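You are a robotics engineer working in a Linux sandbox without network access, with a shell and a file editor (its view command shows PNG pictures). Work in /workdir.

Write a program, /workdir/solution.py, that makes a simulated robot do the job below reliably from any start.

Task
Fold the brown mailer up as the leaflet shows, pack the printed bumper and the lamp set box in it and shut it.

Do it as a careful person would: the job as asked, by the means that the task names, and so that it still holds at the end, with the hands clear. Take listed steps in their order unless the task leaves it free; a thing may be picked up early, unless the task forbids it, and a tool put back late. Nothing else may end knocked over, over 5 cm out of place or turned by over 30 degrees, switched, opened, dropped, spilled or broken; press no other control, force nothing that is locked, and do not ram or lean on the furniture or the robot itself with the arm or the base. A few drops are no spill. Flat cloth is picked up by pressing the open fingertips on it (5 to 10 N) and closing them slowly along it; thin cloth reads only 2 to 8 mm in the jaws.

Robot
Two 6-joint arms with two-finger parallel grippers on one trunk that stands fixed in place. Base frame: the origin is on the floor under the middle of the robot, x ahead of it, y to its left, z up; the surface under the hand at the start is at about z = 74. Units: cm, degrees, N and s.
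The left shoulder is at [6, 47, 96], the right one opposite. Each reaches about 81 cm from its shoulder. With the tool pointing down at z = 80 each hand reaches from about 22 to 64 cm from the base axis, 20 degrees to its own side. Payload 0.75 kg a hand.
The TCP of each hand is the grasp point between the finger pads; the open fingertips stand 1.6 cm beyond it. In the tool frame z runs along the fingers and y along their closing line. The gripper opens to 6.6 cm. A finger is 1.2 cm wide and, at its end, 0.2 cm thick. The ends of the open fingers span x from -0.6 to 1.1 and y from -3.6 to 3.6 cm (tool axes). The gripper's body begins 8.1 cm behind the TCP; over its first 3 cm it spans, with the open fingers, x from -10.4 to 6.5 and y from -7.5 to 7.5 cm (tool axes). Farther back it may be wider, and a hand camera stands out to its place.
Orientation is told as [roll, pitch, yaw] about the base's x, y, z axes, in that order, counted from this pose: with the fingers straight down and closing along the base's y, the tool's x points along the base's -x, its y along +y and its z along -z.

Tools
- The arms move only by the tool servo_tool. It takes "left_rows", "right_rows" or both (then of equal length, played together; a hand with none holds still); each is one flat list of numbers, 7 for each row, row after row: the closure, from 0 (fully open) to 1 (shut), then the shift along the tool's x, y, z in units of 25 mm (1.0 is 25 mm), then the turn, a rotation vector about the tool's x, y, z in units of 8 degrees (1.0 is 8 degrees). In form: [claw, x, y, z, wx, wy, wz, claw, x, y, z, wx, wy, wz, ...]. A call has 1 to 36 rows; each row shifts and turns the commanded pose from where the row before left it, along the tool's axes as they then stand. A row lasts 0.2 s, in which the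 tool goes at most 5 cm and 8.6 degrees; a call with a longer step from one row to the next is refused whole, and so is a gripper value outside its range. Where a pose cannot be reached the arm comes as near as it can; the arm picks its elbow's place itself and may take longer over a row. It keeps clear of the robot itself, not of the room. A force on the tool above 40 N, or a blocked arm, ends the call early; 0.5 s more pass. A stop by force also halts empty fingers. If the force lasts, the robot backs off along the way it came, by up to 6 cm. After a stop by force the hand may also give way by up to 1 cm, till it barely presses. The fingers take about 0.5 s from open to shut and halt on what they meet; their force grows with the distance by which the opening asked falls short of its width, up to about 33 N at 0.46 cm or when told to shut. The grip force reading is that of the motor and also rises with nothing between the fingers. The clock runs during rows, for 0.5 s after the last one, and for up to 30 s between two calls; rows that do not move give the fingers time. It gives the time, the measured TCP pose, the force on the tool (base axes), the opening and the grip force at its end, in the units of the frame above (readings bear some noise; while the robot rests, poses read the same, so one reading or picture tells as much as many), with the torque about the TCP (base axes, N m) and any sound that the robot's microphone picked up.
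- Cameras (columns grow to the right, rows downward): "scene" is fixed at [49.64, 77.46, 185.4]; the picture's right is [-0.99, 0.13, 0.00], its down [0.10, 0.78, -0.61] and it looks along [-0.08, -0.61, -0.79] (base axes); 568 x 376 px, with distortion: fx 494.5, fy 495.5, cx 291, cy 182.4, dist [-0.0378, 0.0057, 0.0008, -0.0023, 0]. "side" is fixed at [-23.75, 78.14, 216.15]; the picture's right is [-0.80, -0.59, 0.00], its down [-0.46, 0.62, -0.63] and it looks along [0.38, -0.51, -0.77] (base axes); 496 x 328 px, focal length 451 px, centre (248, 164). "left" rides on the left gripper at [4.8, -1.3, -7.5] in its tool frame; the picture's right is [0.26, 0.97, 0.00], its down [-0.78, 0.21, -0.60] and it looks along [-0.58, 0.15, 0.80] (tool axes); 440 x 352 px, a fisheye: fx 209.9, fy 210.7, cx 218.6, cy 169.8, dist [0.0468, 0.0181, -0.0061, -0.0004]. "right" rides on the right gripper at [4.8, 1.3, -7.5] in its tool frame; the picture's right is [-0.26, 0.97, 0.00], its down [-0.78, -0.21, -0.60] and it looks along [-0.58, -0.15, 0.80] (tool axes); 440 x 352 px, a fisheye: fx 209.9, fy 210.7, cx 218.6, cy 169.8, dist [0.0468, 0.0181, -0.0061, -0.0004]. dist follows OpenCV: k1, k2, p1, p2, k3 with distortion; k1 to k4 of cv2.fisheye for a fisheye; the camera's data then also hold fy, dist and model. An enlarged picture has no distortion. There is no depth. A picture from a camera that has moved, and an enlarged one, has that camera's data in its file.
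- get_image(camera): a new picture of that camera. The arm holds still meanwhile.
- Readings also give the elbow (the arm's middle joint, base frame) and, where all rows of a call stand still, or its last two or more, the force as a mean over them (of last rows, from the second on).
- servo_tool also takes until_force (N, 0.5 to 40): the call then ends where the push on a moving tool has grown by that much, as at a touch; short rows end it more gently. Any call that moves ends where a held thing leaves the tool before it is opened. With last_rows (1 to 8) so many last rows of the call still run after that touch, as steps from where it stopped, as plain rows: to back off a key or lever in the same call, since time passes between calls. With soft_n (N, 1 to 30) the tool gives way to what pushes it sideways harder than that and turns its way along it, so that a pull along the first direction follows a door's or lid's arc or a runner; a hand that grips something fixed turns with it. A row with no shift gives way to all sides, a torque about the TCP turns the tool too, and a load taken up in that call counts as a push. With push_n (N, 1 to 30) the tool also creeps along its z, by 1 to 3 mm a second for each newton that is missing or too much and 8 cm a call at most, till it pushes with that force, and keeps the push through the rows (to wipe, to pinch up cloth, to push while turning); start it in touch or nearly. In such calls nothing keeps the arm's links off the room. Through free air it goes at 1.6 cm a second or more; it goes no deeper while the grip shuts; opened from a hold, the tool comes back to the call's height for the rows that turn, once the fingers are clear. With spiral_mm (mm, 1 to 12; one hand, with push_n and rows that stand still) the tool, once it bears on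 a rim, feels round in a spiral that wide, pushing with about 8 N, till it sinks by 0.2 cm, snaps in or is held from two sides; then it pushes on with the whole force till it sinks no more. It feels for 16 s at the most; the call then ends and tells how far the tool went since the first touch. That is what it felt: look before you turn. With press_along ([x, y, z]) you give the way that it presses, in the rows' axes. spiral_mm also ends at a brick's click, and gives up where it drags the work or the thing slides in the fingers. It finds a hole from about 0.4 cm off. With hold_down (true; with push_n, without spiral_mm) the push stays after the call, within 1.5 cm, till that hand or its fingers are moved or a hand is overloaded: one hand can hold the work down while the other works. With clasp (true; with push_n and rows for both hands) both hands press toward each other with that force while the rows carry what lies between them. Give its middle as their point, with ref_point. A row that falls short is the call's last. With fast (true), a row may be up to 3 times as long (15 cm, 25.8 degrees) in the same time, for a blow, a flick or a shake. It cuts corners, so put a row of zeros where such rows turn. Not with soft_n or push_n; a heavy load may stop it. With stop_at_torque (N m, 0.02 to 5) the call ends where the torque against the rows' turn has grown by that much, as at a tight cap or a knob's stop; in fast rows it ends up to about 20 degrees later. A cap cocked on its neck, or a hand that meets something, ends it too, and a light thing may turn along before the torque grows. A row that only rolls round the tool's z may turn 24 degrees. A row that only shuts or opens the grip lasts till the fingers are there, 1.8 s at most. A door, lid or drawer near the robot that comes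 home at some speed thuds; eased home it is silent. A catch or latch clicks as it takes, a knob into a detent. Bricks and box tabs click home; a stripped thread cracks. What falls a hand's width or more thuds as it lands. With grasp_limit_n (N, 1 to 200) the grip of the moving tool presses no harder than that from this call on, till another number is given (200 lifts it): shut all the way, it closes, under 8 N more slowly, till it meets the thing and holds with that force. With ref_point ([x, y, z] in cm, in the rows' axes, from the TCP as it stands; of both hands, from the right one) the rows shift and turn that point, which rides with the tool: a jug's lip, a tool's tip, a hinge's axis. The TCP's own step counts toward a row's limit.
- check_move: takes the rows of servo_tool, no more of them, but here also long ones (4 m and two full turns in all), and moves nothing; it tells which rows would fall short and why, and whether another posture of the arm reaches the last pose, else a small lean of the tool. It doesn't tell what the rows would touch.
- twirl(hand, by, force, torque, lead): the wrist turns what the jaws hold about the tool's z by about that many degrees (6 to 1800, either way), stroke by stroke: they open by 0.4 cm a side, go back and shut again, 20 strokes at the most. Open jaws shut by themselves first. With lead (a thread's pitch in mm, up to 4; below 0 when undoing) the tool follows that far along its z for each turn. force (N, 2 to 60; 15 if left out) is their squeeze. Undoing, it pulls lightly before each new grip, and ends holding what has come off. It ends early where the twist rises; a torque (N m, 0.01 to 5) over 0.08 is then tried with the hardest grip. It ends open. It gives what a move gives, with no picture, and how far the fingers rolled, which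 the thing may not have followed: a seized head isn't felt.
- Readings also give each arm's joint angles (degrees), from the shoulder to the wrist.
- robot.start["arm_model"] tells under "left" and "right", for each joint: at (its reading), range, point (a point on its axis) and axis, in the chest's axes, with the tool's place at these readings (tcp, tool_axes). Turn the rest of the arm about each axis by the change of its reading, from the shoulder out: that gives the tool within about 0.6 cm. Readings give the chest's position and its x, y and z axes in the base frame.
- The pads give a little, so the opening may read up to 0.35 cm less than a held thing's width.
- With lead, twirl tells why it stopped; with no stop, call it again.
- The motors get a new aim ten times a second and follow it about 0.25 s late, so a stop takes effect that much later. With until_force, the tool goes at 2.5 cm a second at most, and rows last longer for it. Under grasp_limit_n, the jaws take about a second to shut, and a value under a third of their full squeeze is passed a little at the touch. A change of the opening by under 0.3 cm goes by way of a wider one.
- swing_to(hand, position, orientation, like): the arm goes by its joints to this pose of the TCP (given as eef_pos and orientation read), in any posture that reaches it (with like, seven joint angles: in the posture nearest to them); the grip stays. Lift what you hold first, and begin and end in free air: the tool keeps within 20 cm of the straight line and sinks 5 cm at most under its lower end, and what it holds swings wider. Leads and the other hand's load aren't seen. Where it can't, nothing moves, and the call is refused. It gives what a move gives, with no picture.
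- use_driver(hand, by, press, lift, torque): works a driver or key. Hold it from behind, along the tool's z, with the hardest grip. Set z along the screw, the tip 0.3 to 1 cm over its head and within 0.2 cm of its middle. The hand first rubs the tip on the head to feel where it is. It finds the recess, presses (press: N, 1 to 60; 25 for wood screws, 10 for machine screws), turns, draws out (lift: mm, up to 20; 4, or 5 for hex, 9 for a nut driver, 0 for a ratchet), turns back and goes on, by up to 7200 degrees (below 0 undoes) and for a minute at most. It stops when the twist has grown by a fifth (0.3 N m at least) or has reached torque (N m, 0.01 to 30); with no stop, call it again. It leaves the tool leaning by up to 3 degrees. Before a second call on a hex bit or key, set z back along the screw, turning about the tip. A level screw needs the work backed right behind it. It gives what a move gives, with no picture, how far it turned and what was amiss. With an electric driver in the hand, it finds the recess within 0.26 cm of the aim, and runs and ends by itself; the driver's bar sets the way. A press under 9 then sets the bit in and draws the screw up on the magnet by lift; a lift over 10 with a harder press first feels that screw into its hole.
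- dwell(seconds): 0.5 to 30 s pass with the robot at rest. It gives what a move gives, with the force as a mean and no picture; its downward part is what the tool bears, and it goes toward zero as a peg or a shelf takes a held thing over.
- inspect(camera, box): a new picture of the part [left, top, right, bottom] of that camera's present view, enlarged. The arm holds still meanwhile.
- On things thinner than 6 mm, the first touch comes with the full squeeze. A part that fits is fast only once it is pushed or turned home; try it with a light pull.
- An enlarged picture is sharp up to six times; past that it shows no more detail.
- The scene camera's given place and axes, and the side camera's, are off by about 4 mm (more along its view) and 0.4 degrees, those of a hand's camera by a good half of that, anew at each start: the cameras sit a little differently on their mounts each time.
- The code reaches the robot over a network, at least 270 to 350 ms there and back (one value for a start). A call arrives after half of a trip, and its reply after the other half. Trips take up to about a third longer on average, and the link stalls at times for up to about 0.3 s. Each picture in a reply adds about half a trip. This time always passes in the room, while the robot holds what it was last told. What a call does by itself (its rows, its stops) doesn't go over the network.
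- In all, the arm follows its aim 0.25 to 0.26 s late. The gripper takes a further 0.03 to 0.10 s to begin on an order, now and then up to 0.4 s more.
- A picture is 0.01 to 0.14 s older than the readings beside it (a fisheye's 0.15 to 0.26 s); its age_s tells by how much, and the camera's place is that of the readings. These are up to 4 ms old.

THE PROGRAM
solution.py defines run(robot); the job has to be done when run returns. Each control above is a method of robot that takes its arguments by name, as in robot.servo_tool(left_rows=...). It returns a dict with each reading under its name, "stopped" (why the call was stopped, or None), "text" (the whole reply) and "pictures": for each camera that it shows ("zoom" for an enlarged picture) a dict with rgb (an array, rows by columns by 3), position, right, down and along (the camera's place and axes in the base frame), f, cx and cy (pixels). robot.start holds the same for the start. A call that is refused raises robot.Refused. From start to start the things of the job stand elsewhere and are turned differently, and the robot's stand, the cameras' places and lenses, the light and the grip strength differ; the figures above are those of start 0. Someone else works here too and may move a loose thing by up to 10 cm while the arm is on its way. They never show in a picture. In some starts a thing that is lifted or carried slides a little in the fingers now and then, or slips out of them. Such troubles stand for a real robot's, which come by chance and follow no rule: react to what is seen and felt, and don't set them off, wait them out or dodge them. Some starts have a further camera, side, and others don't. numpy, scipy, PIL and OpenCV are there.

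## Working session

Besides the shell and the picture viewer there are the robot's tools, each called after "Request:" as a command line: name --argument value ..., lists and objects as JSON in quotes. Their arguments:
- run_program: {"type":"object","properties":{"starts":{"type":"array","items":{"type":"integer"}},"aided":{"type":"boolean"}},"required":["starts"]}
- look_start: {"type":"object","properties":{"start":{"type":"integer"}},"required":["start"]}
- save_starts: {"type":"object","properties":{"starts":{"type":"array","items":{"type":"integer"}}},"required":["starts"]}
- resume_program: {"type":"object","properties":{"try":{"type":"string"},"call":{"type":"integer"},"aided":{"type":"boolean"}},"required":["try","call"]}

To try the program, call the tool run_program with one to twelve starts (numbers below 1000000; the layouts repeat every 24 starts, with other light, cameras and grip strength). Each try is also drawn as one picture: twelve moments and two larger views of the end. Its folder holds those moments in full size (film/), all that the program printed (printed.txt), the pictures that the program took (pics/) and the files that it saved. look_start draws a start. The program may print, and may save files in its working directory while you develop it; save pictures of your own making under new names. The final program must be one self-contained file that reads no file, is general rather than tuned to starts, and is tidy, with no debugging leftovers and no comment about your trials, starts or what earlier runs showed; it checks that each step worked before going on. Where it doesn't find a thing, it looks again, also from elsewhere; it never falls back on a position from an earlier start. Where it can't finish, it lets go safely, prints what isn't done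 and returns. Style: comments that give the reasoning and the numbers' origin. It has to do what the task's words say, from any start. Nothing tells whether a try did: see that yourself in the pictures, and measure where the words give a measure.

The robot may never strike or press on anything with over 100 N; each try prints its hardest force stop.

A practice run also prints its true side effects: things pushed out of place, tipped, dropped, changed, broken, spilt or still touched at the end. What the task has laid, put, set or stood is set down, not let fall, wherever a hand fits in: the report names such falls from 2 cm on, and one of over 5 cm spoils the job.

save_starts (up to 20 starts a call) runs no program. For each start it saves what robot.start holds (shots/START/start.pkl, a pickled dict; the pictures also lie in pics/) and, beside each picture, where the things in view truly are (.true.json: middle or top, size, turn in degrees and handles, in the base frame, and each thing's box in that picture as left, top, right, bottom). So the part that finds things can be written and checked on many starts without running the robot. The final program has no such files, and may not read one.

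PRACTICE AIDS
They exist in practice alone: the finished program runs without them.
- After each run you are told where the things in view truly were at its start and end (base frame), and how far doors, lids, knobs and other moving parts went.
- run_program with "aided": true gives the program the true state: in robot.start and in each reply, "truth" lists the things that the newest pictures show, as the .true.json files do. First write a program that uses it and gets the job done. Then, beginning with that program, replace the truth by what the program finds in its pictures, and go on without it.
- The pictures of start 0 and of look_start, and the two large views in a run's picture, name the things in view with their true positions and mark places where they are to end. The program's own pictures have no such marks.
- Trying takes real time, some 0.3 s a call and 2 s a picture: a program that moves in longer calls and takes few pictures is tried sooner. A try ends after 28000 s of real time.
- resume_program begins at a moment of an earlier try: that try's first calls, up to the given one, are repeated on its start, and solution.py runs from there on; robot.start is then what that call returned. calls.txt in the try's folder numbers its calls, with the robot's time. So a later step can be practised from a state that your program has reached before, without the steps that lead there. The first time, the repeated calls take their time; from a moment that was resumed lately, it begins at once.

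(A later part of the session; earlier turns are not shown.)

```bash
cd /workdir && for s in 1 2 3 4 9 15 17 20 11; do echo == $s; grep -E "side_wall:(26|27|28|33|35|36) |roll:|click|STOP.*force" runs/068_start$s/log.txt | sed -E 's/ F-?[0-9]+,-?[0-9]+,-?[0-9]+//; s/!!.*//; s/\|box [-0-9.]+,[-0-9.]+ -?[0-9]+//' | awk '{print}' | grep -vE "roll:(19|22|24|27|18)|side_wall:3[56]" | cut -c1-110 | head -48; done 2>&1 | head -230
```

```text
== 1
   STOP 165 stopped in row 1 (right hand): the force on the tool changed by as much as was asked; the commande
225 side_wall:26 |r -1.0,-10.9,5.7 e-0.0,-0.5,-0.0 w3.46  Ri30 Ro55 Rt4
226 side_wall:27 |r -1.1,-9.0,5.8 e-0.1,-0.3,-0.3 w3.03  Ro74
227 side_wall:28 |r -1.0,-10.2,5.5 e-0.1,-0.1,-0.3 w0.26  Ri7 Ro76 Rt2
228 side_wall:33 |r -1.0,-10.8,5.4 e-0.1,0.3,0.1 w0.26  t1 Lfe93 Ro70 Rt16
229 side_wall:33 |r -1.0,-12.0,4.8 e-0.1,0.1,0.1 w0.29  Ro56 Rt42
230 side_wall:33 |r -0.9,-12.9,4.1 e-0.0,0.0,0.1 w0.29  Ro44 Rt63
234 roll:8 |r -1.5,-10.4,6.3 e-0.2,-0.2,-0.3 w3.15  Ri33 Ro79 Rt49
235 roll:13 |r -1.6,-8.9,6.2 e-0.2,0.0,-0.2 w2.75  Ro89
236 roll:13 |r -1.4,-8.3,5.7 e-0.1,0.0,-0.0 w2.43  Ri39 Ro91 Rt68
237 roll:13 |r -1.4,-8.0,5.0 e-0.0,0.2,0.0 w2.00  Rbe94 Rfe95 Ri50 Ro89 Rt80
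238 roll:13 |r -1.4,-8.1,4.1 e-0.0,0.0,-0.1 w2.06  Rbe89 Rfe89 Ri53 Rt94
239 roll:13 |r -1.5,-7.9,3.0 e-0.1,-0.1,-0.3 w2.29  Ri59 Rt96
240 roll:13 |r -1.6,-7.7,2.1 e-0.2,-0.2,-0.4 w2.58  Ri61
241 roll:13 |r -1.5,-7.6,1.4 e-0.1,-0.2,-0.4 w2.91 
243 roll:16 |r -1.6,-7.8,1.5 e-0.2,-0.1,-0.4 w2.50  Ri64 Rt97
243 roll:16 |r -1.6,-7.8,1.5 e-0.2,-0.1,-0.4 w2.50 
245 roll:16 |r -1.5,-8.0,1.8 e-0.1,-0.1,-0.0 w2.02  Ri86 Rt80
245 roll:16 |r -1.5,-8.0,1.8 e-0.1,-0.1,-0.0 w2.02 
246 roll:16 |r -1.4,-8.1,1.9 e0.0,-0.0,0.0 w1.66  Ri92 Rt78
247 roll:16 |r -1.3,-8.3,1.9 e0.1,-0.0,0.0 w1.26  Ri104 Rt71
248 roll:16 |r -1.3,-8.5,1.9 e0.1,0.0,0.1 w0.88  Ri110
   TEXT 249 heard: click
249 roll:17 |r -1.3,-8.5,1.8 e0.1,-0.0,1.1 w0.92  F85 Ri101 Rt80
253 roll:23 |r 0.1,-8.1,6.1 e0.1,0.4,0.5 w0.00  Rbe91 Rfe91 Ri90 Ro90 Rt89
   STOP 255 stopped in row 1 (left hand): the force on the tool changed by as much as was asked; the commanded
277 side_wall:26 |l -1.0,10.7,5.7 e-0.0,0.3,-0.0 w3.45  Lfe94 Li24 Lo59 Lt6
278 side_wall:27 |l -0.9,9.0,5.9 e0.0,0.3,-0.2 w3.03  Lo76
279 side_wall:28 |l -1.0,10.3,5.6 e-0.1,0.2,-0.2 w0.24  Li7 Lt1
280 side_wall:33 |l -1.0,10.9,5.6 e-0.1,-0.2,0.3 w0.25  t1 Lo70 Lt16
281 side_wall:33 |l -0.9,12.0,5.1 e-0.0,-0.1,0.3 w0.31  t1 Lo58 Lt39
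282 side_wall:33 |l -0.9,12.9,4.4 e0.0,0.0,0.3 w0.31  Li4 Lo46 Lt64
286 roll:8 |l -1.2,10.5,6.6 e0.2,0.3,-0.0 w3.15  Li27 Lo80 Lt48
287 roll:13 |l -1.2,9.4,6.5 e0.2,0.4,0.1 w2.74  Lo88
288 roll:13 |l -1.1,8.6,6.0 e0.3,0.2,0.3 w2.35  Li33 Lo91 Lt66
289 roll:13 |l -1.0,8.3,5.3 e0.3,0.1,0.4 w2.26  Li38 Lt81
290 roll:13 |l -1.0,8.3,4.6 e0.4,0.2,0.4 w2.00  Lbe90 Lfe91 Li44 Lo88 Lt96
291 roll:13 |l -1.0,8.2,3.6 e0.4,0.4,0.3 w2.16  Li55
292 roll:13 |l -1.2,7.9,2.5 e0.2,0.3,0.0 w2.60  Lfe89 Li57
293 roll:13 |l -1.2,7.8,1.7 e0.2,0.4,-0.1 w2.76  Li60
295 roll:16 |l -1.3,8.0,1.8 e0.1,0.3,-0.0 w2.80 
295 roll:16 |l -1.3,8.0,1.8 e0.1,0.3,-0.0 w2.80 
296 roll:16 |l -1.4,8.1,1.8 e0.0,0.2,-0.0 w2.16  Li72 Lt91
297 roll:16 |l -1.4,8.2,1.8 e0.0,0.1,-0.0 w1.96  Li80 Lt86
299 roll:16 |l -1.3,8.5,1.9 e0.1,0.2,0.0 w1.22  Li109 Lt70
299 roll:16 |l -1.3,8.5,1.9 e0.1,0.2,0.0 w1.22 
300 roll:16 |l -1.3,8.7,1.9 e0.1,0.2,0.0 w0.89  Lo90 Lt72
   TEXT 301 heard: click
== 2
   STOP 180 stopped in row 1 (right hand): the force on the tool changed by as much as was asked; the commande
238 side_wall:26 |r -0.8,-10.9,5.7 e0.2,-0.5,-0.0 w3.43  Ri24 Ro57 Rt6
239 side_wall:27 |r -0.7,-8.9,5.9 e0.2,-0.3,-0.2 w3.00  Ro76
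240 side_wall:28 |r -0.8,-10.2,5.6 e0.1,-0.1,-0.2 w0.24  Ri7 Rt-0
241 side_wall:33 |r -0.9,-10.9,5.6 e0.0,0.1,0.3 w0.25  t1 F87 Ro70 Rt16
242 side_wall:33 |r -0.8,-12.0,5.0 e0.1,0.1,0.3 w0.24  Ro58 Rt40
243 side_wall:33 |r -0.7,-13.0,4.3 e0.2,-0.1,0.2 w0.25  Ro46 Rt61
247 roll:8 |r -1.4,-10.6,6.8 e-0.1,-0.5,0.1 w3.22  Ri26 Ro79 Rt41
248 roll:13 |r -1.4,-9.5,6.7 e-0.1,-0.5,0.2 w2.78  Ro86 Rt43
249 roll:13 |r -1.4,-8.6,6.1 e-0.0,-0.2,0.4 w2.40  Ri32 Ro91 Rt58
250 roll:13 |r -1.3,-8.2,5.5 e0.0,0.0,0.5 w2.25  Ri38 Rt75
251 roll:13 |r -1.3,-8.2,4.8 e0.1,-0.2,0.6 w1.99  Rbe93 Rfe93 Ri44 Ro89 Rt90
252 roll:13 |r -1.3,-8.0,3.7 e0.1,-0.3,0.4 w2.26  Rbe90 Rfe90 Ri51 Rt98
253 roll:13 |r -1.3,-7.8,2.7 e0.1,-0.3,0.2 w3.04 
254 roll:13 |r -1.3,-7.8,2.1 e0.1,-0.3,0.3 w2.93  Ri56
255 roll:16 |r -1.3,-7.9,2.1 e0.1,-0.3,0.2 w2.57  Ri60
257 roll:16 |r -1.5,-8.1,1.9 e-0.1,-0.2,0.0 w1.91  Ri85 Rt81
257 roll:16 |r -1.5,-8.1,1.9 e-0.1,-0.2,0.0 w1.91 
258 roll:16 |r -1.4,-8.3,1.9 e-0.0,-0.2,0.0 w1.69  Ri91 Rt79
   TEXT 260 heard: click
260 roll:16 |r -1.3,-8.4,1.9 e0.1,-0.1,0.0 w1.25  Ri99 Ro90 Rt80
260 roll:16 |r -1.3,-8.4,1.9 e0.1,-0.1,0.0 w1.25 
261 roll:16 |r -1.2,-8.5,1.9 e0.2,-0.0,0.0 w0.92 
262 roll:17 |r -1.1,-8.6,1.7 e0.3,-0.1,1.1 w0.97 
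266 roll:23 |r 0.1,-8.3,6.2 e0.1,0.2,0.6 w0.00  Lfe99
   STOP 268 stopped in row 1 (left hand): the force on the tool changed by as much as was asked; the commanded
290 side_wall:26 |l -0.9,10.6,6.2 e0.0,0.3,0.5 w3.41  Li29 Lo59 Lt5
291 side_wall:27 |l -1.0,8.8,6.3 e-0.1,0.1,0.2 w3.01  Lo78
292 side_wall:28 |l -1.0,10.1,6.0 e-0.1,-0.0,0.2 w0.21  Li2 Lt-0
293 side_wall:33 |l -0.9,10.9,5.8 e-0.0,-0.2,0.5 w0.22  Li7 Lo70 Lt13
294 side_wall:33 |l -0.9,12.1,5.2 e0.0,0.0,0.4 w0.22  Li8 Lo56 Lt36
295 side_wall:33 |l -0.8,12.9,4.5 e0.1,0.0,0.4 w0.22  Lo45 Lt57
299 roll:8 |l -1.3,10.6,6.4 e0.0,0.4,-0.3 w3.21  Li24 Lo86 Lt38
300 roll:13 |l -1.3,9.5,6.2 e0.1,0.5,-0.2 w2.78  Lfe102 Lo91 Lt52
301 roll:13 |l -1.2,8.4,5.7 e0.2,-0.0,-0.0 w2.45  Li39 Lt69
302 roll:13 |l -1.2,8.0,5.1 e0.2,-0.2,0.1 w1.99  Lbe98 Lfe100 Li48 Lt81
303 roll:13 |l -1.2,8.2,4.4 e0.2,0.1,0.1 w2.00  Lbe90 Lfe91 Lo89 Lt96
304 roll:13 |l -1.3,8.0,3.1 e0.1,0.3,-0.2 w2.21  Li57
305 roll:13 |l -1.3,7.8,2.3 e0.1,0.2,-0.2 w2.72  Lt98
306 roll:13 |l -1.2,7.7,1.6 e0.2,0.3,-0.2 w2.90  Li58
307 roll:16 |l -1.3,8.0,1.5 e0.1,0.4,-0.3 w2.53  Lfe89 Li74 Lt88
310 roll:16 |l -1.2,8.0,1.8 e0.2,0.1,-0.0 w2.03  Li83 Lo90 Lt83
310 roll:16 |l -1.2,8.0,1.8 e0.2,0.1,-0.0 w2.03 
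310 roll:16 |l -1.2,8.0,1.8 e0.2,0.1,-0.0 w2.03 
312 roll:16 |l -1.2,8.2,1.8 e0.2,0.1,0.0 w1.65  Li104 Lt71
312 roll:16 |l -1.2,8.2,1.8 e0.2,0.1,0.0 w1.65 
314 roll:16 |l -1.2,8.4,1.8 e0.2,0.1,0.0 w1.21  Li109
314 roll:16 |l -1.2,8.4,1.8 e0.2,0.1,0.0 w1.21 
== 3
   STOP 176 stopped in row 1 (right hand): the force on the tool changed by as much as was asked; the commande
223 side_wall:26 |r -0.9,-10.9,6.0 e0.1,-0.6,0.2 w3.44  Ri36 Ro55 Rt3
224 side_wall:27 |r -0.9,-8.8,5.9 e0.0,-0.2,-0.2 w2.98  Ri34 Ro75
225 side_wall:28 |r -1.0,-10.1,5.6 e-0.1,-0.0,-0.2 w0.23  Ri8
226 side_wall:33 |r -1.1,-10.7,5.6 e-0.2,0.4,0.3 w0.27  t2 Ro70 Rt17
227 side_wall:33 |r -0.9,-11.8,5.0 e-0.0,0.3,0.3 w0.38  Ro58 Rt41
228 side_wall:33 |r -0.9,-12.8,4.3 e-0.0,0.1,0.2 w0.36  Ri5 Ro44 Rt65
232 roll:8 |r -1.4,-10.4,6.4 e0.0,-0.2,-0.2 w3.15  Ri33 Ro82 Rt53
233 roll:13 |r -1.4,-9.2,6.3 e-0.0,-0.2,-0.2 w2.74  Ro91 Rt55
234 roll:13 |r -1.3,-8.2,5.6 e0.1,0.1,-0.1 w2.41  Ri45 Rt73
235 roll:13 |r -1.3,-7.9,4.8 e0.1,0.3,-0.2 w2.46  Rbe94 Rfe95 Ri54 Ro88 Rt78
237 roll:13 |r -1.3,-8.1,4.5 e0.0,-0.0,0.3 w2.10  Rbe89 Rfe89 Ri61 Rt84
237 roll:13 |r -1.3,-8.1,4.5 e0.0,-0.0,0.3 w2.10 
238 roll:13 |r -1.2,-7.8,3.8 e0.2,-0.1,0.5 w2.60  Ri56 Rt90
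239 roll:13 |r -1.3,-7.7,2.7 e0.1,-0.1,0.3 w2.70  B86 Ri61 Rt92
240 roll:13 |r -1.2,-7.3,2.0 e0.2,0.1,0.2 w3.28  Ri58 Ro90
242 roll:16 |r -1.3,-7.7,1.9 e0.1,-0.0,0.1 w2.53  Ri72 Rt88
242 roll:16 |r -1.3,-7.7,1.9 e0.1,-0.0,0.1 w2.53 
243 roll:16 |r -1.3,-7.9,1.8 e0.1,-0.0,-0.0 w2.06  Ri78
244 roll:16 |r -1.3,-8.0,1.8 e0.1,0.1,0.0 w1.85  Ri86 Rt82
246 roll:16 |r -1.3,-8.4,1.8 e0.1,-0.1,0.0 w1.24  Ri106 Rt71
246 roll:16 |r -1.3,-8.4,1.8 e0.1,-0.1,0.0 w1.24 
247 roll:16 |r -1.4,-8.5,1.9 e0.0,0.0,0.0 w0.85  Lfe99 Ri109
   TEXT 248 heard: click
248 roll:17 |r -1.3,-8.6,1.3 e0.1,-0.1,0.6 w0.96  Ri99 Rt81
252 roll:23 |r 0.1,-8.1,6.3 e0.1,0.4,0.7 w0.00  Rbe91 Rfe91 Ri88 Rt91
   STOP 254 stopped in row 1 (left hand): the force on the tool changed by as much as was asked; the commanded
277 side_wall:26 |l -0.7,10.7,5.6 e0.2,0.3,-0.2 w3.47  Li27 Lo58 Lt6
278 side_wall:27 |l -0.6,8.8,5.9 e0.4,0.2,-0.2 w2.95  Lo79
279 side_wall:28 |l -0.6,10.1,5.6 e0.3,0.0,-0.2 w0.25  Li6 Lt-1
280 side_wall:33 |l -0.6,10.9,5.5 e0.3,-0.2,0.2 w0.23  t1 Li8 Lo70 Lt15
281 side_wall:33 |l -0.5,12.0,5.0 e0.4,-0.1,0.2 w0.26  Li7 Lo58 Lt39
282 side_wall:33 |l -0.5,12.9,4.3 e0.4,0.0,0.2 w0.26  Lo46 Lt62
286 roll:8 |l -0.9,10.3,6.6 e0.4,0.2,-0.0 w3.20  Li27 Lo82 Lt44
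287 roll:13 |l -0.9,9.0,6.5 e0.4,0.0,-0.0 w2.79  Lo90 Lt46
288 roll:13 |l -0.9,8.2,5.7 e0.4,-0.2,0.0 w2.40  Li38 Lt65
289 roll:13 |l -0.9,8.0,5.3 e0.5,-0.2,0.4 w2.21  Lfe99 Li45 Lt73
291 roll:13 |l -1.0,8.2,4.4 e0.4,0.1,0.1 w2.04  Lbe90 Lfe90 Li47 Lo88 Lt96
291 roll:13 |l -1.0,8.2,4.4 e0.4,0.1,0.1 w2.04 
292 roll:13 |l -1.2,7.9,3.9 e0.2,0.1,0.6 w2.34  Lo90
293 roll:13 |l -1.2,7.7,3.1 e0.2,0.1,0.6 w2.79  Li49
294 roll:13 |l -1.1,7.6,2.4 e0.3,0.1,0.6 w2.96  Lbe92 Li53 
296 roll:16 |l -1.1,7.8,2.1 e0.3,0.2,0.3 w2.58  Lbe89 Li59 Lt98
296 roll:16 |l -1.1,7.8,2.1 e0.3,0.2,0.3 w2.58 
297 roll:16 |l -1.1,8.0,2.1 e0.3,0.1,0.3 w2.18  Li65 Lo89 Lt96
298 roll:16 |l -1.1,8.1,2.1 e0.3,-0.0,0.3 w2.09  Li69 Lt93
299 roll:16 |l -1.2,8.2,2.1 e0.2,-0.1,0.3 w1.75  Li82 Lt84
300 roll:16 |l -1.1,8.6,2.1 e0.3,0.1,0.3 w0.87  Li107 Lt73
== 4
   STOP 114 stopped in row 5 (left hand): the force on the tool passed its limit at 40 N (the readings are fro
   STOP 213 stopped in row 1 (right hand): the force on the tool changed by as much as was asked; the commande
261 side_wall:26 |r -0.8,-10.5,5.7 e0.1,-0.2,-0.1 w3.37  Ri30 Ro58 Rt4
262 side_wall:27 |r -0.8,-8.8,6.1 e0.2,-0.2,-0.1 w2.98  Ro76
263 side_wall:28 |r -0.7,-10.2,5.7 e0.2,-0.1,-0.1 w0.25  Ri7 Rt2
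264 side_wall:33 |r -0.8,-10.8,5.5 e0.1,0.2,0.2 w0.25  t1 Ro68 Rt17
265 side_wall:33 |r -0.7,-11.9,5.0 e0.2,0.2,0.2 w0.25  t1 Ro57 Rt39
266 side_wall:33 |r -0.7,-12.8,4.3 e0.2,0.1,0.2 w0.27  t1 Ri9 Ro45 Rt59
270 roll:8 |r -1.4,-10.4,6.4 e-0.0,-0.3,-0.2 w3.22  Ri34 Ro79 Rt44
271 roll:13 |r -1.4,-9.1,6.3 e-0.0,-0.1,-0.1 w2.82  Ro88
272 roll:13 |r -1.3,-8.3,5.8 e0.0,0.0,0.1 w2.44  Ri43 Ro91 Rt60
273 roll:13 |r -1.3,-8.0,5.2 e0.1,0.2,0.2 w2.22  Ri56 Ro88 Rt68
275 roll:13 |r -1.3,-8.1,4.4 e0.1,0.0,0.2 w1.99  Lfe94 Rbe89 Rfe89 Rt89
275 roll:13 |r -1.3,-8.1,4.4 e0.1,0.0,0.2 w1.99 
276 roll:13 |r -1.3,-7.8,3.7 e0.1,-0.1,0.4 w2.29  Rt92
277 roll:13 |r -1.4,-7.7,2.7 e-0.0,-0.1,0.2 w2.51  Rt97
278 roll:13 |r -1.4,-7.5,2.1 e0.0,-0.1,0.3 w2.93 
279 roll:16 |r -1.4,-7.7,2.1 e-0.0,-0.1,0.2 w2.54  Ri60
280 roll:16 |r -1.4,-7.9,2.1 e0.0,0.0,0.3 w2.10  Ri71 Rt92
281 roll:16 |r -1.4,-8.0,2.1 e0.0,0.1,0.3 w1.89  Ri78 Rt87
283 roll:16 |r -1.3,-8.3,2.0 e0.1,0.0,0.1 w1.24  Ri105 Ro90 Rt71
283 roll:16 |r -1.3,-8.3,2.0 e0.1,0.0,0.1 w1.24 
284 roll:16 |r -1.3,-8.4,1.9 e0.1,0.1,0.1 w0.91  Ri107 Rt73
   TEXT 285 heard: click
285 roll:17 |r -1.2,-8.5,1.4 e0.2,0.0,0.8 w0.97  Ri101 Rt80
289 roll:23 |r 0.1,-8.1,6.1 e0.1,0.4,0.5 w0.00  Ri94 Rt86
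   STOP 291 stopped in row 1 (left hand): the force on the tool changed by as much as was asked; the commanded
314 side_wall:26 |l -0.7,10.7,5.9 e0.3,0.4,0.1 w3.38  Li29 Lo60 Lt5
315 side_wall:27 |l -0.6,8.9,6.0 e0.3,0.3,-0.1 w3.01  Lo79
316 side_wall:28 |l -0.7,10.3,5.5 e0.2,0.2,-0.3 w0.26  Li7 Lt-1
317 side_wall:33 |l -0.8,10.8,5.5 e0.1,-0.2,0.2 w0.25  t2 Lo72 Lt14
318 side_wall:33 |l -0.8,11.7,5.1 e0.1,-0.4,0.4 w0.29  t1 Lo63 Lt35
319 side_wall:33 |l -0.7,12.9,4.5 e0.2,-0.1,0.4 w0.30  Li4 Lo50 Lt60 
323 roll:8 |l -1.3,10.5,6.6 e0.0,0.4,-0.1 w3.15  Li28 Lo83 Lt42
324 roll:13 |l -1.3,9.4,6.4 e0.0,0.4,-0.1 w2.85  Lo90 Lt46
325 roll:13 |l -1.2,8.5,5.8 e0.1,0.1,0.1 w2.40  Li40 Lt60
327 roll:13 |l -1.2,8.2,5.1 e0.2,-0.0,0.2 w2.31  Lfe100 Li49 Lt71
327 roll:13 |l -1.2,8.2,5.1 e0.2,-0.0,0.2 w2.31 
329 roll:13 |l -1.1,8.3,4.4 e0.3,0.2,0.2 w2.07  Lbe90 Lfe92 Lt91
329 roll:13 |l -1.1,8.3,4.4 e0.3,0.2,0.2 w2.07 
330 roll:13 |l -1.1,8.1,3.6 e0.3,0.4,0.3 w2.29  Lbe91 Lt98
331 roll:13 |l -1.1,7.9,2.6 e0.3,0.4,0.2 w2.77  Li52
332 roll:13 |l -1.2,7.8,1.9 e0.2,0.4,0.1 w2.93  Li55 
334 roll:16 |l -1.1,8.0,1.9 e0.3,0.3,0.0 w2.61  Lfe90 Li62 Lt95
334 roll:16 |l -1.1,8.0,1.9 e0.3,0.3,0.0 w2.61 
335 roll:16 |l -1.0,8.2,1.8 e0.4,0.3,-0.0 w2.19  Li68 Lo89 Lt94
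336 roll:16 |l -1.0,8.3,1.8 e0.4,0.2,-0.0 w1.86  Lbe89 Li82 Lt84
338 roll:16 |l -1.1,8.6,1.8 e0.3,0.3,-0.0 w1.27  Li108 Lt70
== 9
   STOP 173 stopped in row 1 (right hand): the force on the tool changed by as much as was asked; the commande
220 side_wall:26 |r -0.8,-10.5,6.0 e0.1,-0.2,0.2 w3.37  Lfe84 Ri37 Ro57 Rt3
221 side_wall:27 |r -0.9,-8.6,6.2 e0.0,0.0,0.1 w3.07  Ri34 Ro76
222 side_wall:28 |r -0.9,-10.1,5.7 e-0.0,0.0,-0.1 w0.21  Ri8
223 side_wall:33 |r -1.1,-10.5,5.6 e-0.2,0.5,0.3 w0.26  t1 Ro70 Rt16
224 side_wall:33 |r -1.0,-11.7,5.1 e-0.1,0.4,0.3 w0.25  Ri6 Ro58 Rt41
225 side_wall:33 |r -1.0,-12.6,4.4 e-0.1,0.3,0.3 w0.27  Ro46 Rt64
229 roll:8 |r -1.4,-10.2,6.5 e-0.0,-0.1,-0.1 w3.17  Ri37 Ro78 Rt48
230 roll:13 |r -1.4,-8.9,6.4 e-0.0,0.1,-0.1 w2.83  Ro89
231 roll:13 |r -1.3,-8.2,5.8 e0.1,0.2,0.1 w2.42  Lfe80 Ri47 Ro91 Rt65
232 roll:13 |r -1.2,-7.7,5.2 e0.2,0.5,0.2 w2.02  Ri59 Rt71
233 roll:13 |r -1.2,-8.0,4.3 e0.1,0.1,0.0 w2.04  Rbe89 Rfe89 Ri64 Ro88 Rt86
234 roll:13 |r -1.3,-7.7,3.3 e0.1,0.0,-0.0 w2.34  Ri62 Rt91
235 roll:13 |r -1.4,-7.5,2.2 e-0.0,0.0,-0.2 w2.71  Rt94
236 roll:13 |r -1.4,-7.5,1.5 e0.0,-0.0,-0.3 w2.87  Ri60 Rt98
238 roll:16 |r -1.5,-7.6,1.6 e-0.1,0.0,-0.2 w2.52  Lfe79 Ri63
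238 roll:16 |r -1.5,-7.6,1.6 e-0.1,0.0,-0.2 w2.52 
239 roll:16 |r -1.5,-7.8,1.7 e-0.1,0.1,-0.2 w2.09  Ri79 Rt86
240 roll:16 |r -1.5,-8.0,1.7 e-0.1,0.1,-0.2 w1.68  Ri94 Rt77
242 roll:16 |r -1.4,-8.3,1.7 e-0.0,-0.0,-0.1 w1.18  Ri108 Ro90 Rt70
242 roll:16 |r -1.4,-8.3,1.7 e-0.0,-0.0,-0.1 w1.18 
243 roll:16 |r -1.4,-8.4,1.8 e-0.0,0.1,-0.0 w0.89 
   TEXT 244 heard: click
244 roll:17 |r -1.3,-8.4,1.5 e0.1,0.1,0.8 w0.95  Ri100 Rt80
248 roll:23 |r 0.2,-8.1,6.3 e0.2,0.4,0.7 w0.02  Ri94 Rt85
   STOP 250 stopped in row 1 (left hand): the force on the tool changed by as much as was asked; the commanded
272 side_wall:26 |l -0.9,10.6,5.7 e0.1,0.3,-0.1 w3.37  Lfe100 Li23 Lo60 Lt6
273 side_wall:27 |l -0.9,8.9,5.9 e0.1,0.2,-0.2 w3.01  Lo78
274 side_wall:28 |l -0.9,10.1,5.7 e0.0,0.0,-0.1 w0.25  Li7 Lt-2
275 side_wall:33 |l -0.9,10.7,5.7 e0.0,-0.4,0.4 w0.27  t1 Lo73 Lt14
276 side_wall:33 |l -0.8,11.8,5.2 e0.1,-0.3,0.5 w0.30  Li5 Lo62 Lt37
277 side_wall:33 |l -0.7,12.9,4.5 e0.2,-0.1,0.4 w0.33  Li3 Lo48 Lt64 
281 roll:8 |l -1.3,10.3,6.4 e0.1,0.2,-0.2 w3.20  Li25 Lo87 Lt49
```

```bash
cd /workdir && for f in runs/06[5678]_start*/log.txt; do grep -A1 "heard: click" $f | grep -v "heard\|^--" | awk '{print $2}' | tr '\n' ' '; done; echo; grep -h "passed its limit" -A2 runs/068_start*/log.txt | grep -v TEXT | cut -c1-150; grep -h -B1 -A3 "REFRESH\|BAD" runs/068_start*/log.txt | cut -c1-140 | head -60
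```

```text
drag drag drag drag seat drag foot drag drag drag drag drag drag drag drag drag drag seat drag drag |l roll:17 roll:17 roll:17 roll:16 roll:17 roll:17 roll:17 roll:16 roll:17 roll:17 roll:17 roll:17 roll:17 roll:17 roll:17 roll:17 roll:17 
   STOP 94 stopped in row 5 (left hand): the force on the tool passed its limit at 40 N (the readings are from after the stop); the commanded pose is 
94 lift_edge:20 |l -7.4,11.0,0.3 e0.0,0.0,0.0 F3,-6,5 w6.58 |box 0.2,0.4 0
--
   STOP 318 stopped in row 4 (left hand): the force on the tool passed its limit at 40 N (the readings are from after the stop); the commanded pose is
318 roll:17 |l -0.9,8.8,2.0 e0.0,0.0,0.0 F8,-13,4 w0.95 |box 0.5,0.6 -2 Li109 Lo90 Lt71
--
   STOP 252 stopped in row 2 (right hand): the force on the tool passed its limit at 40 N (the readings are from after the stop); the commanded pose i
252 roll:13 |r -0.9,-8.5,6.1 e0.0,0.0,0.0 F2,0,5 w2.16 |box 0.8,0.3 1 Ri17 Rt81
--
   STOP 114 stopped in row 5 (left hand): the force on the tool passed its limit at 40 N (the readings are from after the stop); the commanded pose is
114 lift_edge:20 |l -7.4,10.4,0.2 e0.0,0.0,0.0 F3,-6,1 w6.60 |box -0.2,0.3 0
23 drag:41 |l -3.4,-6.1,9.8 e-0.3,0.1,-0.2 F-1,-1,-9 w0.01 |r 14.3,3.5,9.9 e-0.1,-0.1,-0.1 F1,-1,-8 w0.01 |box -0.2,3.3 -22
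25 look l BAD q0.20 n69 m2.0,0.8,0.1 r-0.2,0.1,11.3 |box -0.2,3.3 -21.8
25 look r BAD q0.16 n72 m3.1,0.7,-0.1 r-1.1,0.4,4.1 |box -0.2,3.3 -21.8
27 look l ok q0.83 n80 m-0.0,-0.8,-0.1 r0.0,0.1,-0.0 |box -0.1,-0.0 -0.8
27 look r ok q0.79 n79 m-0.1,-0.0,0.1 r-0.0,-0.8,-0.3 |box -0.1,-0.0 -0.9
28 drag:25 |l -5.1,-2.7,0.2 e-0.2,-0.2,0.2 F-6,-18,15 w0.01 |r 15.2,-3.3,0.2 e0.1,-0.2,0.2 F2,-0,11 w0.01 |box -0.1,-0.0 -1
--
32 drag:41 |l -5.1,-2.3,9.7 e-0.2,0.3,-0.3 F-2,0,-9 w0.01 |r 14.9,-3.4,9.8 e-0.1,-0.1,-0.2 F1,-1,-7 w0.01 |box 1.5,4.2 -26
34 look l BAD q0.14 n62 m0.9,-0.5,0.3 r-0.7,-0.5,0.8 |box 1.5,4.2 -26.4
34 look r BAD q0.17 n74 m2.6,1.5,0.0 r0.8,-0.5,11.4 |box 1.5,4.2 -26.4
36 look l ok q0.81 n73 m0.3,1.8,0.1 r-0.1,0.2,-1.5 |box -0.2,-0.1 -1.0
36 look r ok q0.85 n82 m0.3,-0.1,-0.2 r0.4,0.2,0.1 |box -0.1,0.0 -1.1
37 drag:25 |l -5.2,2.6,0.2 e-0.3,-0.1,0.2 F-9,-9,14 w0.01 |r 12.7,-6.9,0.1 e-0.0,-0.2,0.1 F2,-1,10 w0.01 |box -0.1,0.0 -1
--
41 drag:41 |l -5.1,3.0,9.8 e-0.1,0.3,-0.2 F-1,0,-8 w0.01 |r 12.4,-6.8,9.7 e-0.2,-0.0,-0.3 F-1,-1,-7 w0.01 |box 2.1,3.8 -23
43 look l BAD q0.13 n79 m1.2,1.0,0.2 r-0.0,-0.7,-7.9 |box 2.1,3.8 -23.0
43 look r BAD q0.15 n83 m2.3,1.8,0.0 r0.5,0.3,7.3 |box 2.1,3.8 -23.0
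45 look l ok q0.84 n80 m-1.8,-1.1,-0.0 r-0.3,-0.0,1.9 |box -0.2,-0.1 -0.1
45 look r ok q0.86 n87 m0.2,0.1,0.0 r-0.0,-0.0,-0.0 |box -0.2,0.1 -0.1
46 drag:25 |l -3.4,5.8,0.2 e-0.3,0.0,0.2 F-9,-3,13 w0.01 |r 7.9,-11.1,0.1 e-0.1,-0.2,0.1 F3,-3,10 w0.01 |box -0.2,0.1 -0
--
23 drag:41 |l 7.6,8.0,9.4 e-0.3,0.1,-0.6 F-1,3,-9 w0.02 |r -4.4,-8.0,9.9 e0.1,-0.1,-0.1 F-2,-1,-9 w0.00 |box 2.5,-2.2 28
25 look l BAD q0.17 n90 m-2.4,1.6,-0.3 r0.0,-0.3,3.2 |box 2.5,-2.2 27.6
25 look r BAD q0.22 n75 m-3.6,0.5,-0.0 r1.0,0.7,-12.4 |box 2.5,-2.2 27.6
27 look l ok q0.82 n86 m0.2,0.4,0.0 r0.1,0.2,0.9 |box 0.1,-0.1 1.4
27 look r ok q0.86 n71 m-0.1,-0.1,0.2 r-0.3,-0.0,-0.1 |box -0.0,-0.1 1.5
28 drag:25 |l 3.7,9.8,0.3 e-0.1,0.0,0.3 F1,3,13 w0.02 |r -3.0,-9.0,-0.0 e-0.1,0.0,-0.0 F-2,2,8 w0.00 |box -0.0,-0.1 2
--
32 drag:41 |l 3.5,9.6,9.6 e-0.2,-0.2,-0.4 F-2,1,-10 w0.02 |r -2.9,-9.2,9.9 e0.1,-0.2,-0.1 F-3,-1,-7 w0.00 |box 2.1,-1.2 22
34 look l BAD q0.25 n92 m3.2,0.6,0.0 r-0.9,1.0,-10.9 |box 2.1,-1.2 21.9
34 look r BAD q0.14 n89 m3.0,-4.7,0.6 r0.4,-1.0,3.5 |box 2.1,-1.2 21.9
36 look l ok q0.81 n93 m-1.0,0.3,0.0 r0.1,-0.5,0.7 |box 0.1,-0.1 1.6
36 look r ok q0.81 n78 m0.1,0.0,0.1 r-0.4,-0.3,-0.4 |box 0.1,-0.1 1.5
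37 drag:25 |l 2.5,9.9,0.3 e-0.1,-0.0,0.3 F-0,5,14 w0.02 |r -1.0,-9.7,-0.0 e-0.1,0.0,-0.0 F2,1,8 w0.00 |box 0.1,-0.1 1
```

```bash
cd /workdir && for s in 1 2 3 4 9 15 17 20; do echo == $s; sed -n '/MARK fold_lid/,$p' runs/068_start$s/log.txt | grep -E "found|lifted|packed|ITEM|is_shut|STATE|spot" | cut -c1-170 | grep -v "r55"; done | head -150
```

```text
== 1
365 found lamp set box [ 40.5 -42.1] 146 ([40.6, -42.3, 74.9], -35.0)
367 spot lamp se r14 0.74 (array([ 0. , -0.1]), -1)
372 lifted lamp set box ((0.0, 0, 0), np.float64(-0.12509153541078888)) 4.05
381 packed:3 |r -2.8,-10.6,14.2 e0.2,0.4,0.2 F11,11,-4 w6.60 |box 0.1,0.1 0
382 spot lamp se r9 0.86 (array([-0.1,  0.5]), -1)
382 packed lamp set box True
   ITEM printed bumper [15.7 23.8  0.9] -90 0
   ITEM lamp set box [ 2.3 -2.6  1.2] 91 0
386 found printed bumper [53.  22.9] 92 ([53.0, 23.2, 74.9], -88.0)
388 spot printed r14 0.87 (array([-0. , -0.3]), 0)
393 lifted printed bumper ((2.8, 0, 0), np.float64(0.032942418987417454)) 2.3
401 packed:3 |l -3.0,10.8,14.2 e0.0,-0.2,0.2 F11,-15,-2 w6.60 |box -0.1,0.0 1
402 spot printed r9 0.89 (array([-0.2, -0.7]), -1)
402 packed printed bumper True
   ITEM printed bumper [-1.7 -0.2  1.1] -89 0
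   ITEM lamp set box [ 2.1 -2.6  1.2] 91 0
   STATE B82 F91 Lbe90 Lfe90 Li99 Lo90 Lt80 Lw91 Rbe90 Rfe90 Ri96 Ro90 Rt83 Rw100 lid-26 tuck50 (array([38. , -1. , 74.1]), 3.0, 0)
427 is_shut:2 |l 0.1,20.1,13.1 e0.1,0.1,0.1 F12,-9,-4 w6.61 |box 0.6,0.9 1
428 is_shut True
   STATE B91 F89 Lbe90 Lfe90 Li98 Lo90 Lt81 Lw91 Rbe91 Rfe90 Ri96 Ro90 Rt83 Rw100 lid91 tuck88 (array([38.5,  0. , 74.1]), 3.0, 0)
433 is_shut:2 |l -0.0,20.1,13.0 e-0.0,0.1,-0.0 F-10,9,0 w6.61 |box 0.6,0.9 -0
434 is_shut True
   STATE B91 F89 Lbe90 Lfe90 Li98 Lo90 Lt81 Lw91 Rbe91 Rfe90 Ri96 Ro90 Rt83 Rw100 lid91 tuck88 (array([38.5,  0. , 74.1]), 2.0, 0)
   STATE B91 F89 Lbe90 Lfe90 Li98 Lo90 Lt81 Lw91 Rbe91 Rfe90 Ri96 Ro90 Rt83 Rw100 lid91 tuck88 (array([38.5,  0. , 74.1]), 2.0, 0)
   STATE B91 F89 Lbe90 Lfe90 Li98 Lo90 Lt81 Lw91 Rbe91 Rfe90 Ri96 Ro90 Rt83 Rw100 lid91 tuck88 (array([38.5,  0. , 74.1]), 2.0, 0)
   ITEM printed bumper [-1.3  0.8  1.1] -87 0
   ITEM lamp set box [ 2.8 -1.8  1.2] 91 0
== 2
379 found lamp set box [ 55.5 -31.8] 146 ([54.5, -30.9, 74.9], -32.0)
381 spot lamp se r14 0.94 (array([0.6, 0.1]), 0)
383 spot lamp se r14 0.88 (array([0.6, 0.1]), 0)
387 lifted lamp set box ((0.0, 0, 0), np.float64(0.14404437030529493)) 4.0
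396 packed:3 |r -3.0,-11.1,14.0 e0.0,-0.1,0.0 F12,15,-1 w6.59 |box -0.3,0.0 0
397 spot lamp se r9 0.85 (array([0.3, 0.6]), 1)
397 packed lamp set box True
   ITEM printed bumper [15.6 25.   0.9] -91 0
   ITEM lamp set box [ 1.8 -2.5  1.2] 92 0
401 found printed bumper [53.2 23.3] 90 ([53.1, 23.8, 74.9], -90.0)
403 spot printed r14 0.86 (array([ 0.3, -0.3]), 0)
408 lifted printed bumper ((2.8, 0, 0), np.float64(0.08102866880790316)) 2.3
416 packed:3 |l -3.0,10.8,14.3 e0.0,-0.2,0.3 F11,-14,-1 w6.59 |box -0.6,0.1 1
417 spot printed r9 0.89 (array([ 0.2, -0.6]), -1)
417 packed printed bumper True
   ITEM printed bumper [-2.2 -0.1  1.1] -88 0
   ITEM lamp set box [ 1.7 -2.4  1.2] 92 0
   STATE B83 F91 Lbe90 Lfe90 Li94 Lo90 Lt85 Lw91 Rbe90 Rfe90 Ri96 Ro90 Rt83 Rw80 lid-34 tuck59 (array([37.3, -1.4, 74.1]), 2.0, 0)
442 is_shut:2 |l -0.2,19.7,13.0 e-0.2,-0.3,0.0 F12,-11,-2 w6.54 |box -0.2,0.6 1
443 is_shut True
   STATE B91 F89 Lbe90 Lfe90 Li94 Lo90 Lt85 Lw91 Rbe91 Rfe90 Ri95 Ro90 Rt84 Rw89 lid91 tuck88 (array([37.4, -0.8, 74.1]), 3.0, 0)
448 is_shut:2 |l -0.0,20.1,12.9 e-0.0,0.1,-0.1 F-12,8,0 w6.54 |box -0.2,0.7 1
449 is_shut True
   STATE B91 F89 Lbe90 Lfe90 Li94 Lo90 Lt85 Lw91 Rbe91 Rfe90 Ri95 Ro90 Rt84 Rw89 lid91 tuck88 (array([37.4, -0.7, 74.1]), 3.0, 0)
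   STATE B91 F89 Lbe90 Lfe90 Li94 Lo90 Lt85 Lw91 Rbe91 Rfe90 Ri95 Ro90 Rt84 Rw89 lid91 tuck88 (array([37.4, -0.7, 74.1]), 3.0, 0)
   STATE B91 F89 Lbe90 Lfe90 Li94 Lo90 Lt85 Lw91 Rbe91 Rfe90 Ri95 Ro90 Rt84 Rw89 lid91 tuck88 (array([37.4, -0.7, 74.1]), 3.0, 0)
   ITEM printed bumper [-1.8  0.5  1.1] -88 0
   ITEM lamp set box [ 2.1 -1.8  1.2] 93 0
== 3
362 found lamp set box [ 46.2 -27.2] 10 ([45.3, -28.2, 74.9], 13.0)
364 spot lamp se r14 0.91 (array([0.9, 0.7]), 1)
368 lifted lamp set box ((0.0, 0, 0), np.float64(0.13626775526245183)) 4.03
377 packed:3 |r -2.8,-10.9,13.8 e0.2,0.1,-0.2 F11,13,-2 w6.59 |box -0.4,-0.6 -0
378 spot lamp se r9 0.89 (array([0.7, 1.3]), 0)
378 packed lamp set box True
   ITEM printed bumper [-4.5 32.   0.8] 170 0
   ITEM lamp set box [ 1.6 -2.6  1.2] 92 0
384 found printed bumper [32.8 31.1] 170 ([32.6, 30.7, 74.8], 170.0)
386 spot printed r14 0.88 (array([0.4, 0.5]), 0)
390 lifted printed bumper ((2.8, 0, 0), np.float64(-0.09271624524197364)) 2.31
398 packed:3 |l -3.0,11.0,14.0 e0.0,0.0,0.0 F11,-14,-1 w6.58 |box -0.9,-0.5 0
399 spot printed r9 0.90 (array([ 0.6, -0.3]), 1)
399 packed printed bumper True
   ITEM printed bumper [-2.5 -0.5  1.1] 88 0
   ITEM lamp set box [ 1.3 -2.4  1.2] 91 0
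   STATE B85 F91 Lbe90 Lfe90 Li98 Lo90 Lt81 Lw92 Rbe90 Rfe90 Ri91 Ro90 Rt89 Rw81 lid-36 tuck60 (array([36.7, -1.9, 74.1]), 1.0, 0)
424 is_shut:2 |l -0.2,19.6,13.3 e-0.2,-0.4,0.3 F12,-9,-2 w6.36 |box -0.4,-0.1 -0
425 is_shut True
   STATE B91 F89 Lbe90 Lfe90 Li98 Lo90 Lt81 Lw92 Rbe91 Rfe90 Ri90 Ro90 Rt89 Rw100 lid91 tuck88 (array([36.9, -1.4, 74.1]), 1.0, 0)
430 is_shut:2 |l -0.1,20.0,13.0 e-0.1,-0.0,-0.0 F-11,6,0 w6.36 |box -0.4,-0.1 1
431 is_shut True
   STATE B91 F89 Lbe90 Lfe90 Li98 Lo90 Lt81 Lw92 Rbe91 Rfe90 Ri90 Ro90 Rt89 Rw100 lid91 tuck88 (array([36.9, -1.4, 74.1]), 2.0, 0)
   STATE B91 F89 Lbe90 Lfe90 Li98 Lo90 Lt81 Lw92 Rbe91 Rfe90 Ri90 Ro90 Rt89 Rw100 lid91 tuck88 (array([36.9, -1.4, 74.1]), 2.0, 0)
   STATE B91 F89 Lbe90 Lfe90 Li98 Lo90 Lt81 Lw92 Rbe91 Rfe90 Ri90 Ro90 Rt89 Rw100 lid91 tuck88 (array([36.9, -1.4, 74.1]), 2.0, 0)
   ITEM printed bumper [-2.  -0.2  1.1] 89 0
   ITEM lamp set box [ 1.7 -2.1  1.2] 92 0
== 4
413 found lamp set box [ 37.6 -29.5] 46 ([37.7, -29.6, 74.9], 47.0)
415 spot lamp se r14 0.92 (array([0.3, 0. ]), -1)
420 lifted lamp set box ((0.0, 0, 0), np.float64(-0.125735302550666)) 3.99
429 packed:3 |r -2.8,-10.6,14.2 e0.2,0.4,0.2 F11,12,-2 w6.58 |box -0.4,0.1 0
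430 spot lamp se r9 0.91 (array([0.5, 0.4]), -1)
430 packed lamp set box True
   ITEM printed bumper [15.6 25.   0.9] -90 0
   ITEM lamp set box [ 1.9 -1.8  1.2] 91 0
434 found printed bumper [53.4 23.8] 92 ([52.7, 24.3, 74.9], -88.0)
436 spot printed r14 0.88 (array([ 0.5, -0.5]), 0)
441 lifted printed bumper ((2.8, 0, 0), np.float64(-0.0548807096641184)) 2.28
449 packed:3 |l -2.9,10.8,14.0 e0.1,-0.2,0.0 F12,-15,-2 w6.63 |box -0.7,0.3 1
450 spot printed r9 0.89 (array([ 0.2, -0.7]), 0)
450 packed printed bumper True
   ITEM printed bumper [-2.1  0.1  1.1] -88 0
   ITEM lamp set box [ 1.8 -1.7  1.2] 92 0
   STATE B82 F91 Lbe90 Lfe90 Li99 Lo90 Lt81 Lw93 Rbe90 Rfe90 Ri97 Ro90 Rt82 Rw100 lid-29 tuck51 (array([37.2, -0.9, 74.1]), 3.0, 0)
475 is_shut:2 |l 0.1,19.9,13.2 e0.1,-0.1,0.2 F13,-10,-2 w6.50 |box -0.2,0.7 1
476 is_shut True
   STATE B91 F89 Lbe90 Lfe90 Li99 Lo90 Lt81 Lw93 Rbe91 Rfe90 Ri97 Ro90 Rt82 Rw100 lid91 tuck88 (array([37.4, -0.4, 74.1]), 4.0, 0)
481 is_shut:2 |l -0.2,20.0,12.8 e-0.2,0.0,-0.2 F-13,8,-1 w6.50 |box -0.2,0.7 1
482 is_shut True
   STATE B91 F89 Lbe90 Lfe90 Li99 Lo90 Lt81 Lw93 Rbe91 Rfe90 Ri97 Ro90 Rt82 Rw100 lid91 tuck88 (array([37.4, -0.4, 74.1]), 4.0, 0)
   STATE B91 F89 Lbe90 Lfe90 Li99 Lo90 Lt81 Lw93 Rbe91 Rfe90 Ri97 Ro90 Rt82 Rw100 lid91 tuck88 (array([37.4, -0.4, 74.1]), 4.0, 0)
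   STATE B91 F89 Lbe90 Lfe90 Li99 Lo90 Lt81 Lw93 Rbe91 Rfe90 Ri97 Ro90 Rt82 Rw100 lid91 tuck88 (array([37.4, -0.4, 74.1]), 4.0, 0)
   ITEM printed bumper [-1.6  0.6  1.1] -88 0
   ITEM lamp set box [ 2.2 -1.2  1.2] 91 0
== 9
361 found lamp set box [ 39.  -43.3] -2 ([38.9, -43.6, 74.9], 179.0)
363 spot lamp se r14 0.90 (array([0.2, 0.2]), -1)
368 lifted lamp set box ((0.0, 0, 0), np.float64(-0.016118709951115306)) 4.02
377 packed:3 |r -2.8,-10.9,14.2 e0.2,0.1,0.2 F11,12,-1 w6.61 |box -0.1,-0.2 0
378 spot lamp se r9 0.86 (array([-0.,  1.]), 1)
378 packed lamp set box True
   ITEM printed bumper [15.3 23.5  0.9] -91 0
   ITEM lamp set box [ 2.1 -2.4  1.2] -90 0
382 found printed bumper [52.8 22.5] 90 ([52.7, 22.5, 74.9], -90.0)
384 spot printed r14 0.87 (array([0.1, 0. ]), 0)
389 lifted printed bumper None 5.4
396 found printed bumper [43.7 23.5] 90 ([44.3, 23.4, 74.9], -90.0)
398 spot printed r14 0.86 (array([0.1, 0.1]), -2)
400 spot printed r14 0.87 (array([ 0.1, -0. ]), 0)
405 lifted printed bumper ((2.8, 0, 0), np.float64(0.06996887225531623)) 2.29
413 packed:3 |l -2.8,10.7,14.2 e0.2,-0.3,0.2 F12,-15,-1 w6.57 |box -0.3,-0.2 0
414 spot printed r9 0.71 (array([-0. , -0.5]), 0)
414 packed printed bumper True
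   ITEM printed bumper [-2.   0.3  1.1] -91 0
   ITEM lamp set box [ 1.9 -2.4  1.2] -89 0
   STATE B83 F91 Lbe90 Lfe90 Li92 Lo90 Lt87 Lw94 Rbe90 Rfe90 Ri94 Ro90 Rt86 Rw82 lid-34 tuck58 (array([37.6, -1.3, 74.1]), 1.0, 0)
441 is_shut:2 |l -0.0,19.7,13.2 e-0.0,-0.3,0.2 F13,-10,-2 w6.56 |box -0.0,0.4 2
442 is_shut True
   STATE B91 F89 Lbe90 Lfe90 Li92 Lo90 Lt87 Lw94 Rbe91 Rfe90 Ri91 Ro90 Rt88 Rw89 lid91 tuck88 (array([37.7, -0.8, 74.1]), 3.0, 0)
447 is_shut:2 |l -0.1,20.1,12.8 e-0.1,0.1,-0.2 F-12,9,-0 w6.56 |box -0.0,0.4 2
448 is_shut True
   STATE B91 F89 Lbe90 Lfe90 Li92 Lo90 Lt87 Lw94 Rbe90 Rfe90 Ri91 Ro90 Rt88 Rw89 lid91 tuck88 (array([37.7, -0.8, 74.1]), 3.0, 0)
   STATE B91 F89 Lbe90 Lfe90 Li92 Lo90 Lt87 Lw94 Rbe90 Rfe90 Ri91 Ro90 Rt88 Rw89 lid91 tuck88 (array([37.7, -0.8, 74.1]), 3.0, 0)
   STATE B91 F89 Lbe90 Lfe90 Li92 Lo90 Lt87 Lw94 Rbe90 Rfe90 Ri91 Ro90 Rt88 Rw89 lid91 tuck88 (array([37.7, -0.8, 74.1]), 3.0, 0)
   ITEM printed bumper [-1.6  0.8  1.1] -90 0
   ITEM lamp set box [ 2.2 -1.8  1.2] -88 0
== 15
388 found lamp set box [ 43.5 -33.6] 158 ([43.5, -33.7, 74.9], 157.0)
390 spot lamp se r14 0.91 (array([ 0.1, -0.1]), -1)
395 lifted lamp set box ((0.0, 0, 0), np.float64(-0.12856934653076735)) 4.01
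404 packed:3 |r -2.9,-10.9,14.1 e0.1,0.1,0.1 F10,11,-4 w6.54 |box -0.1,0.0 0
```

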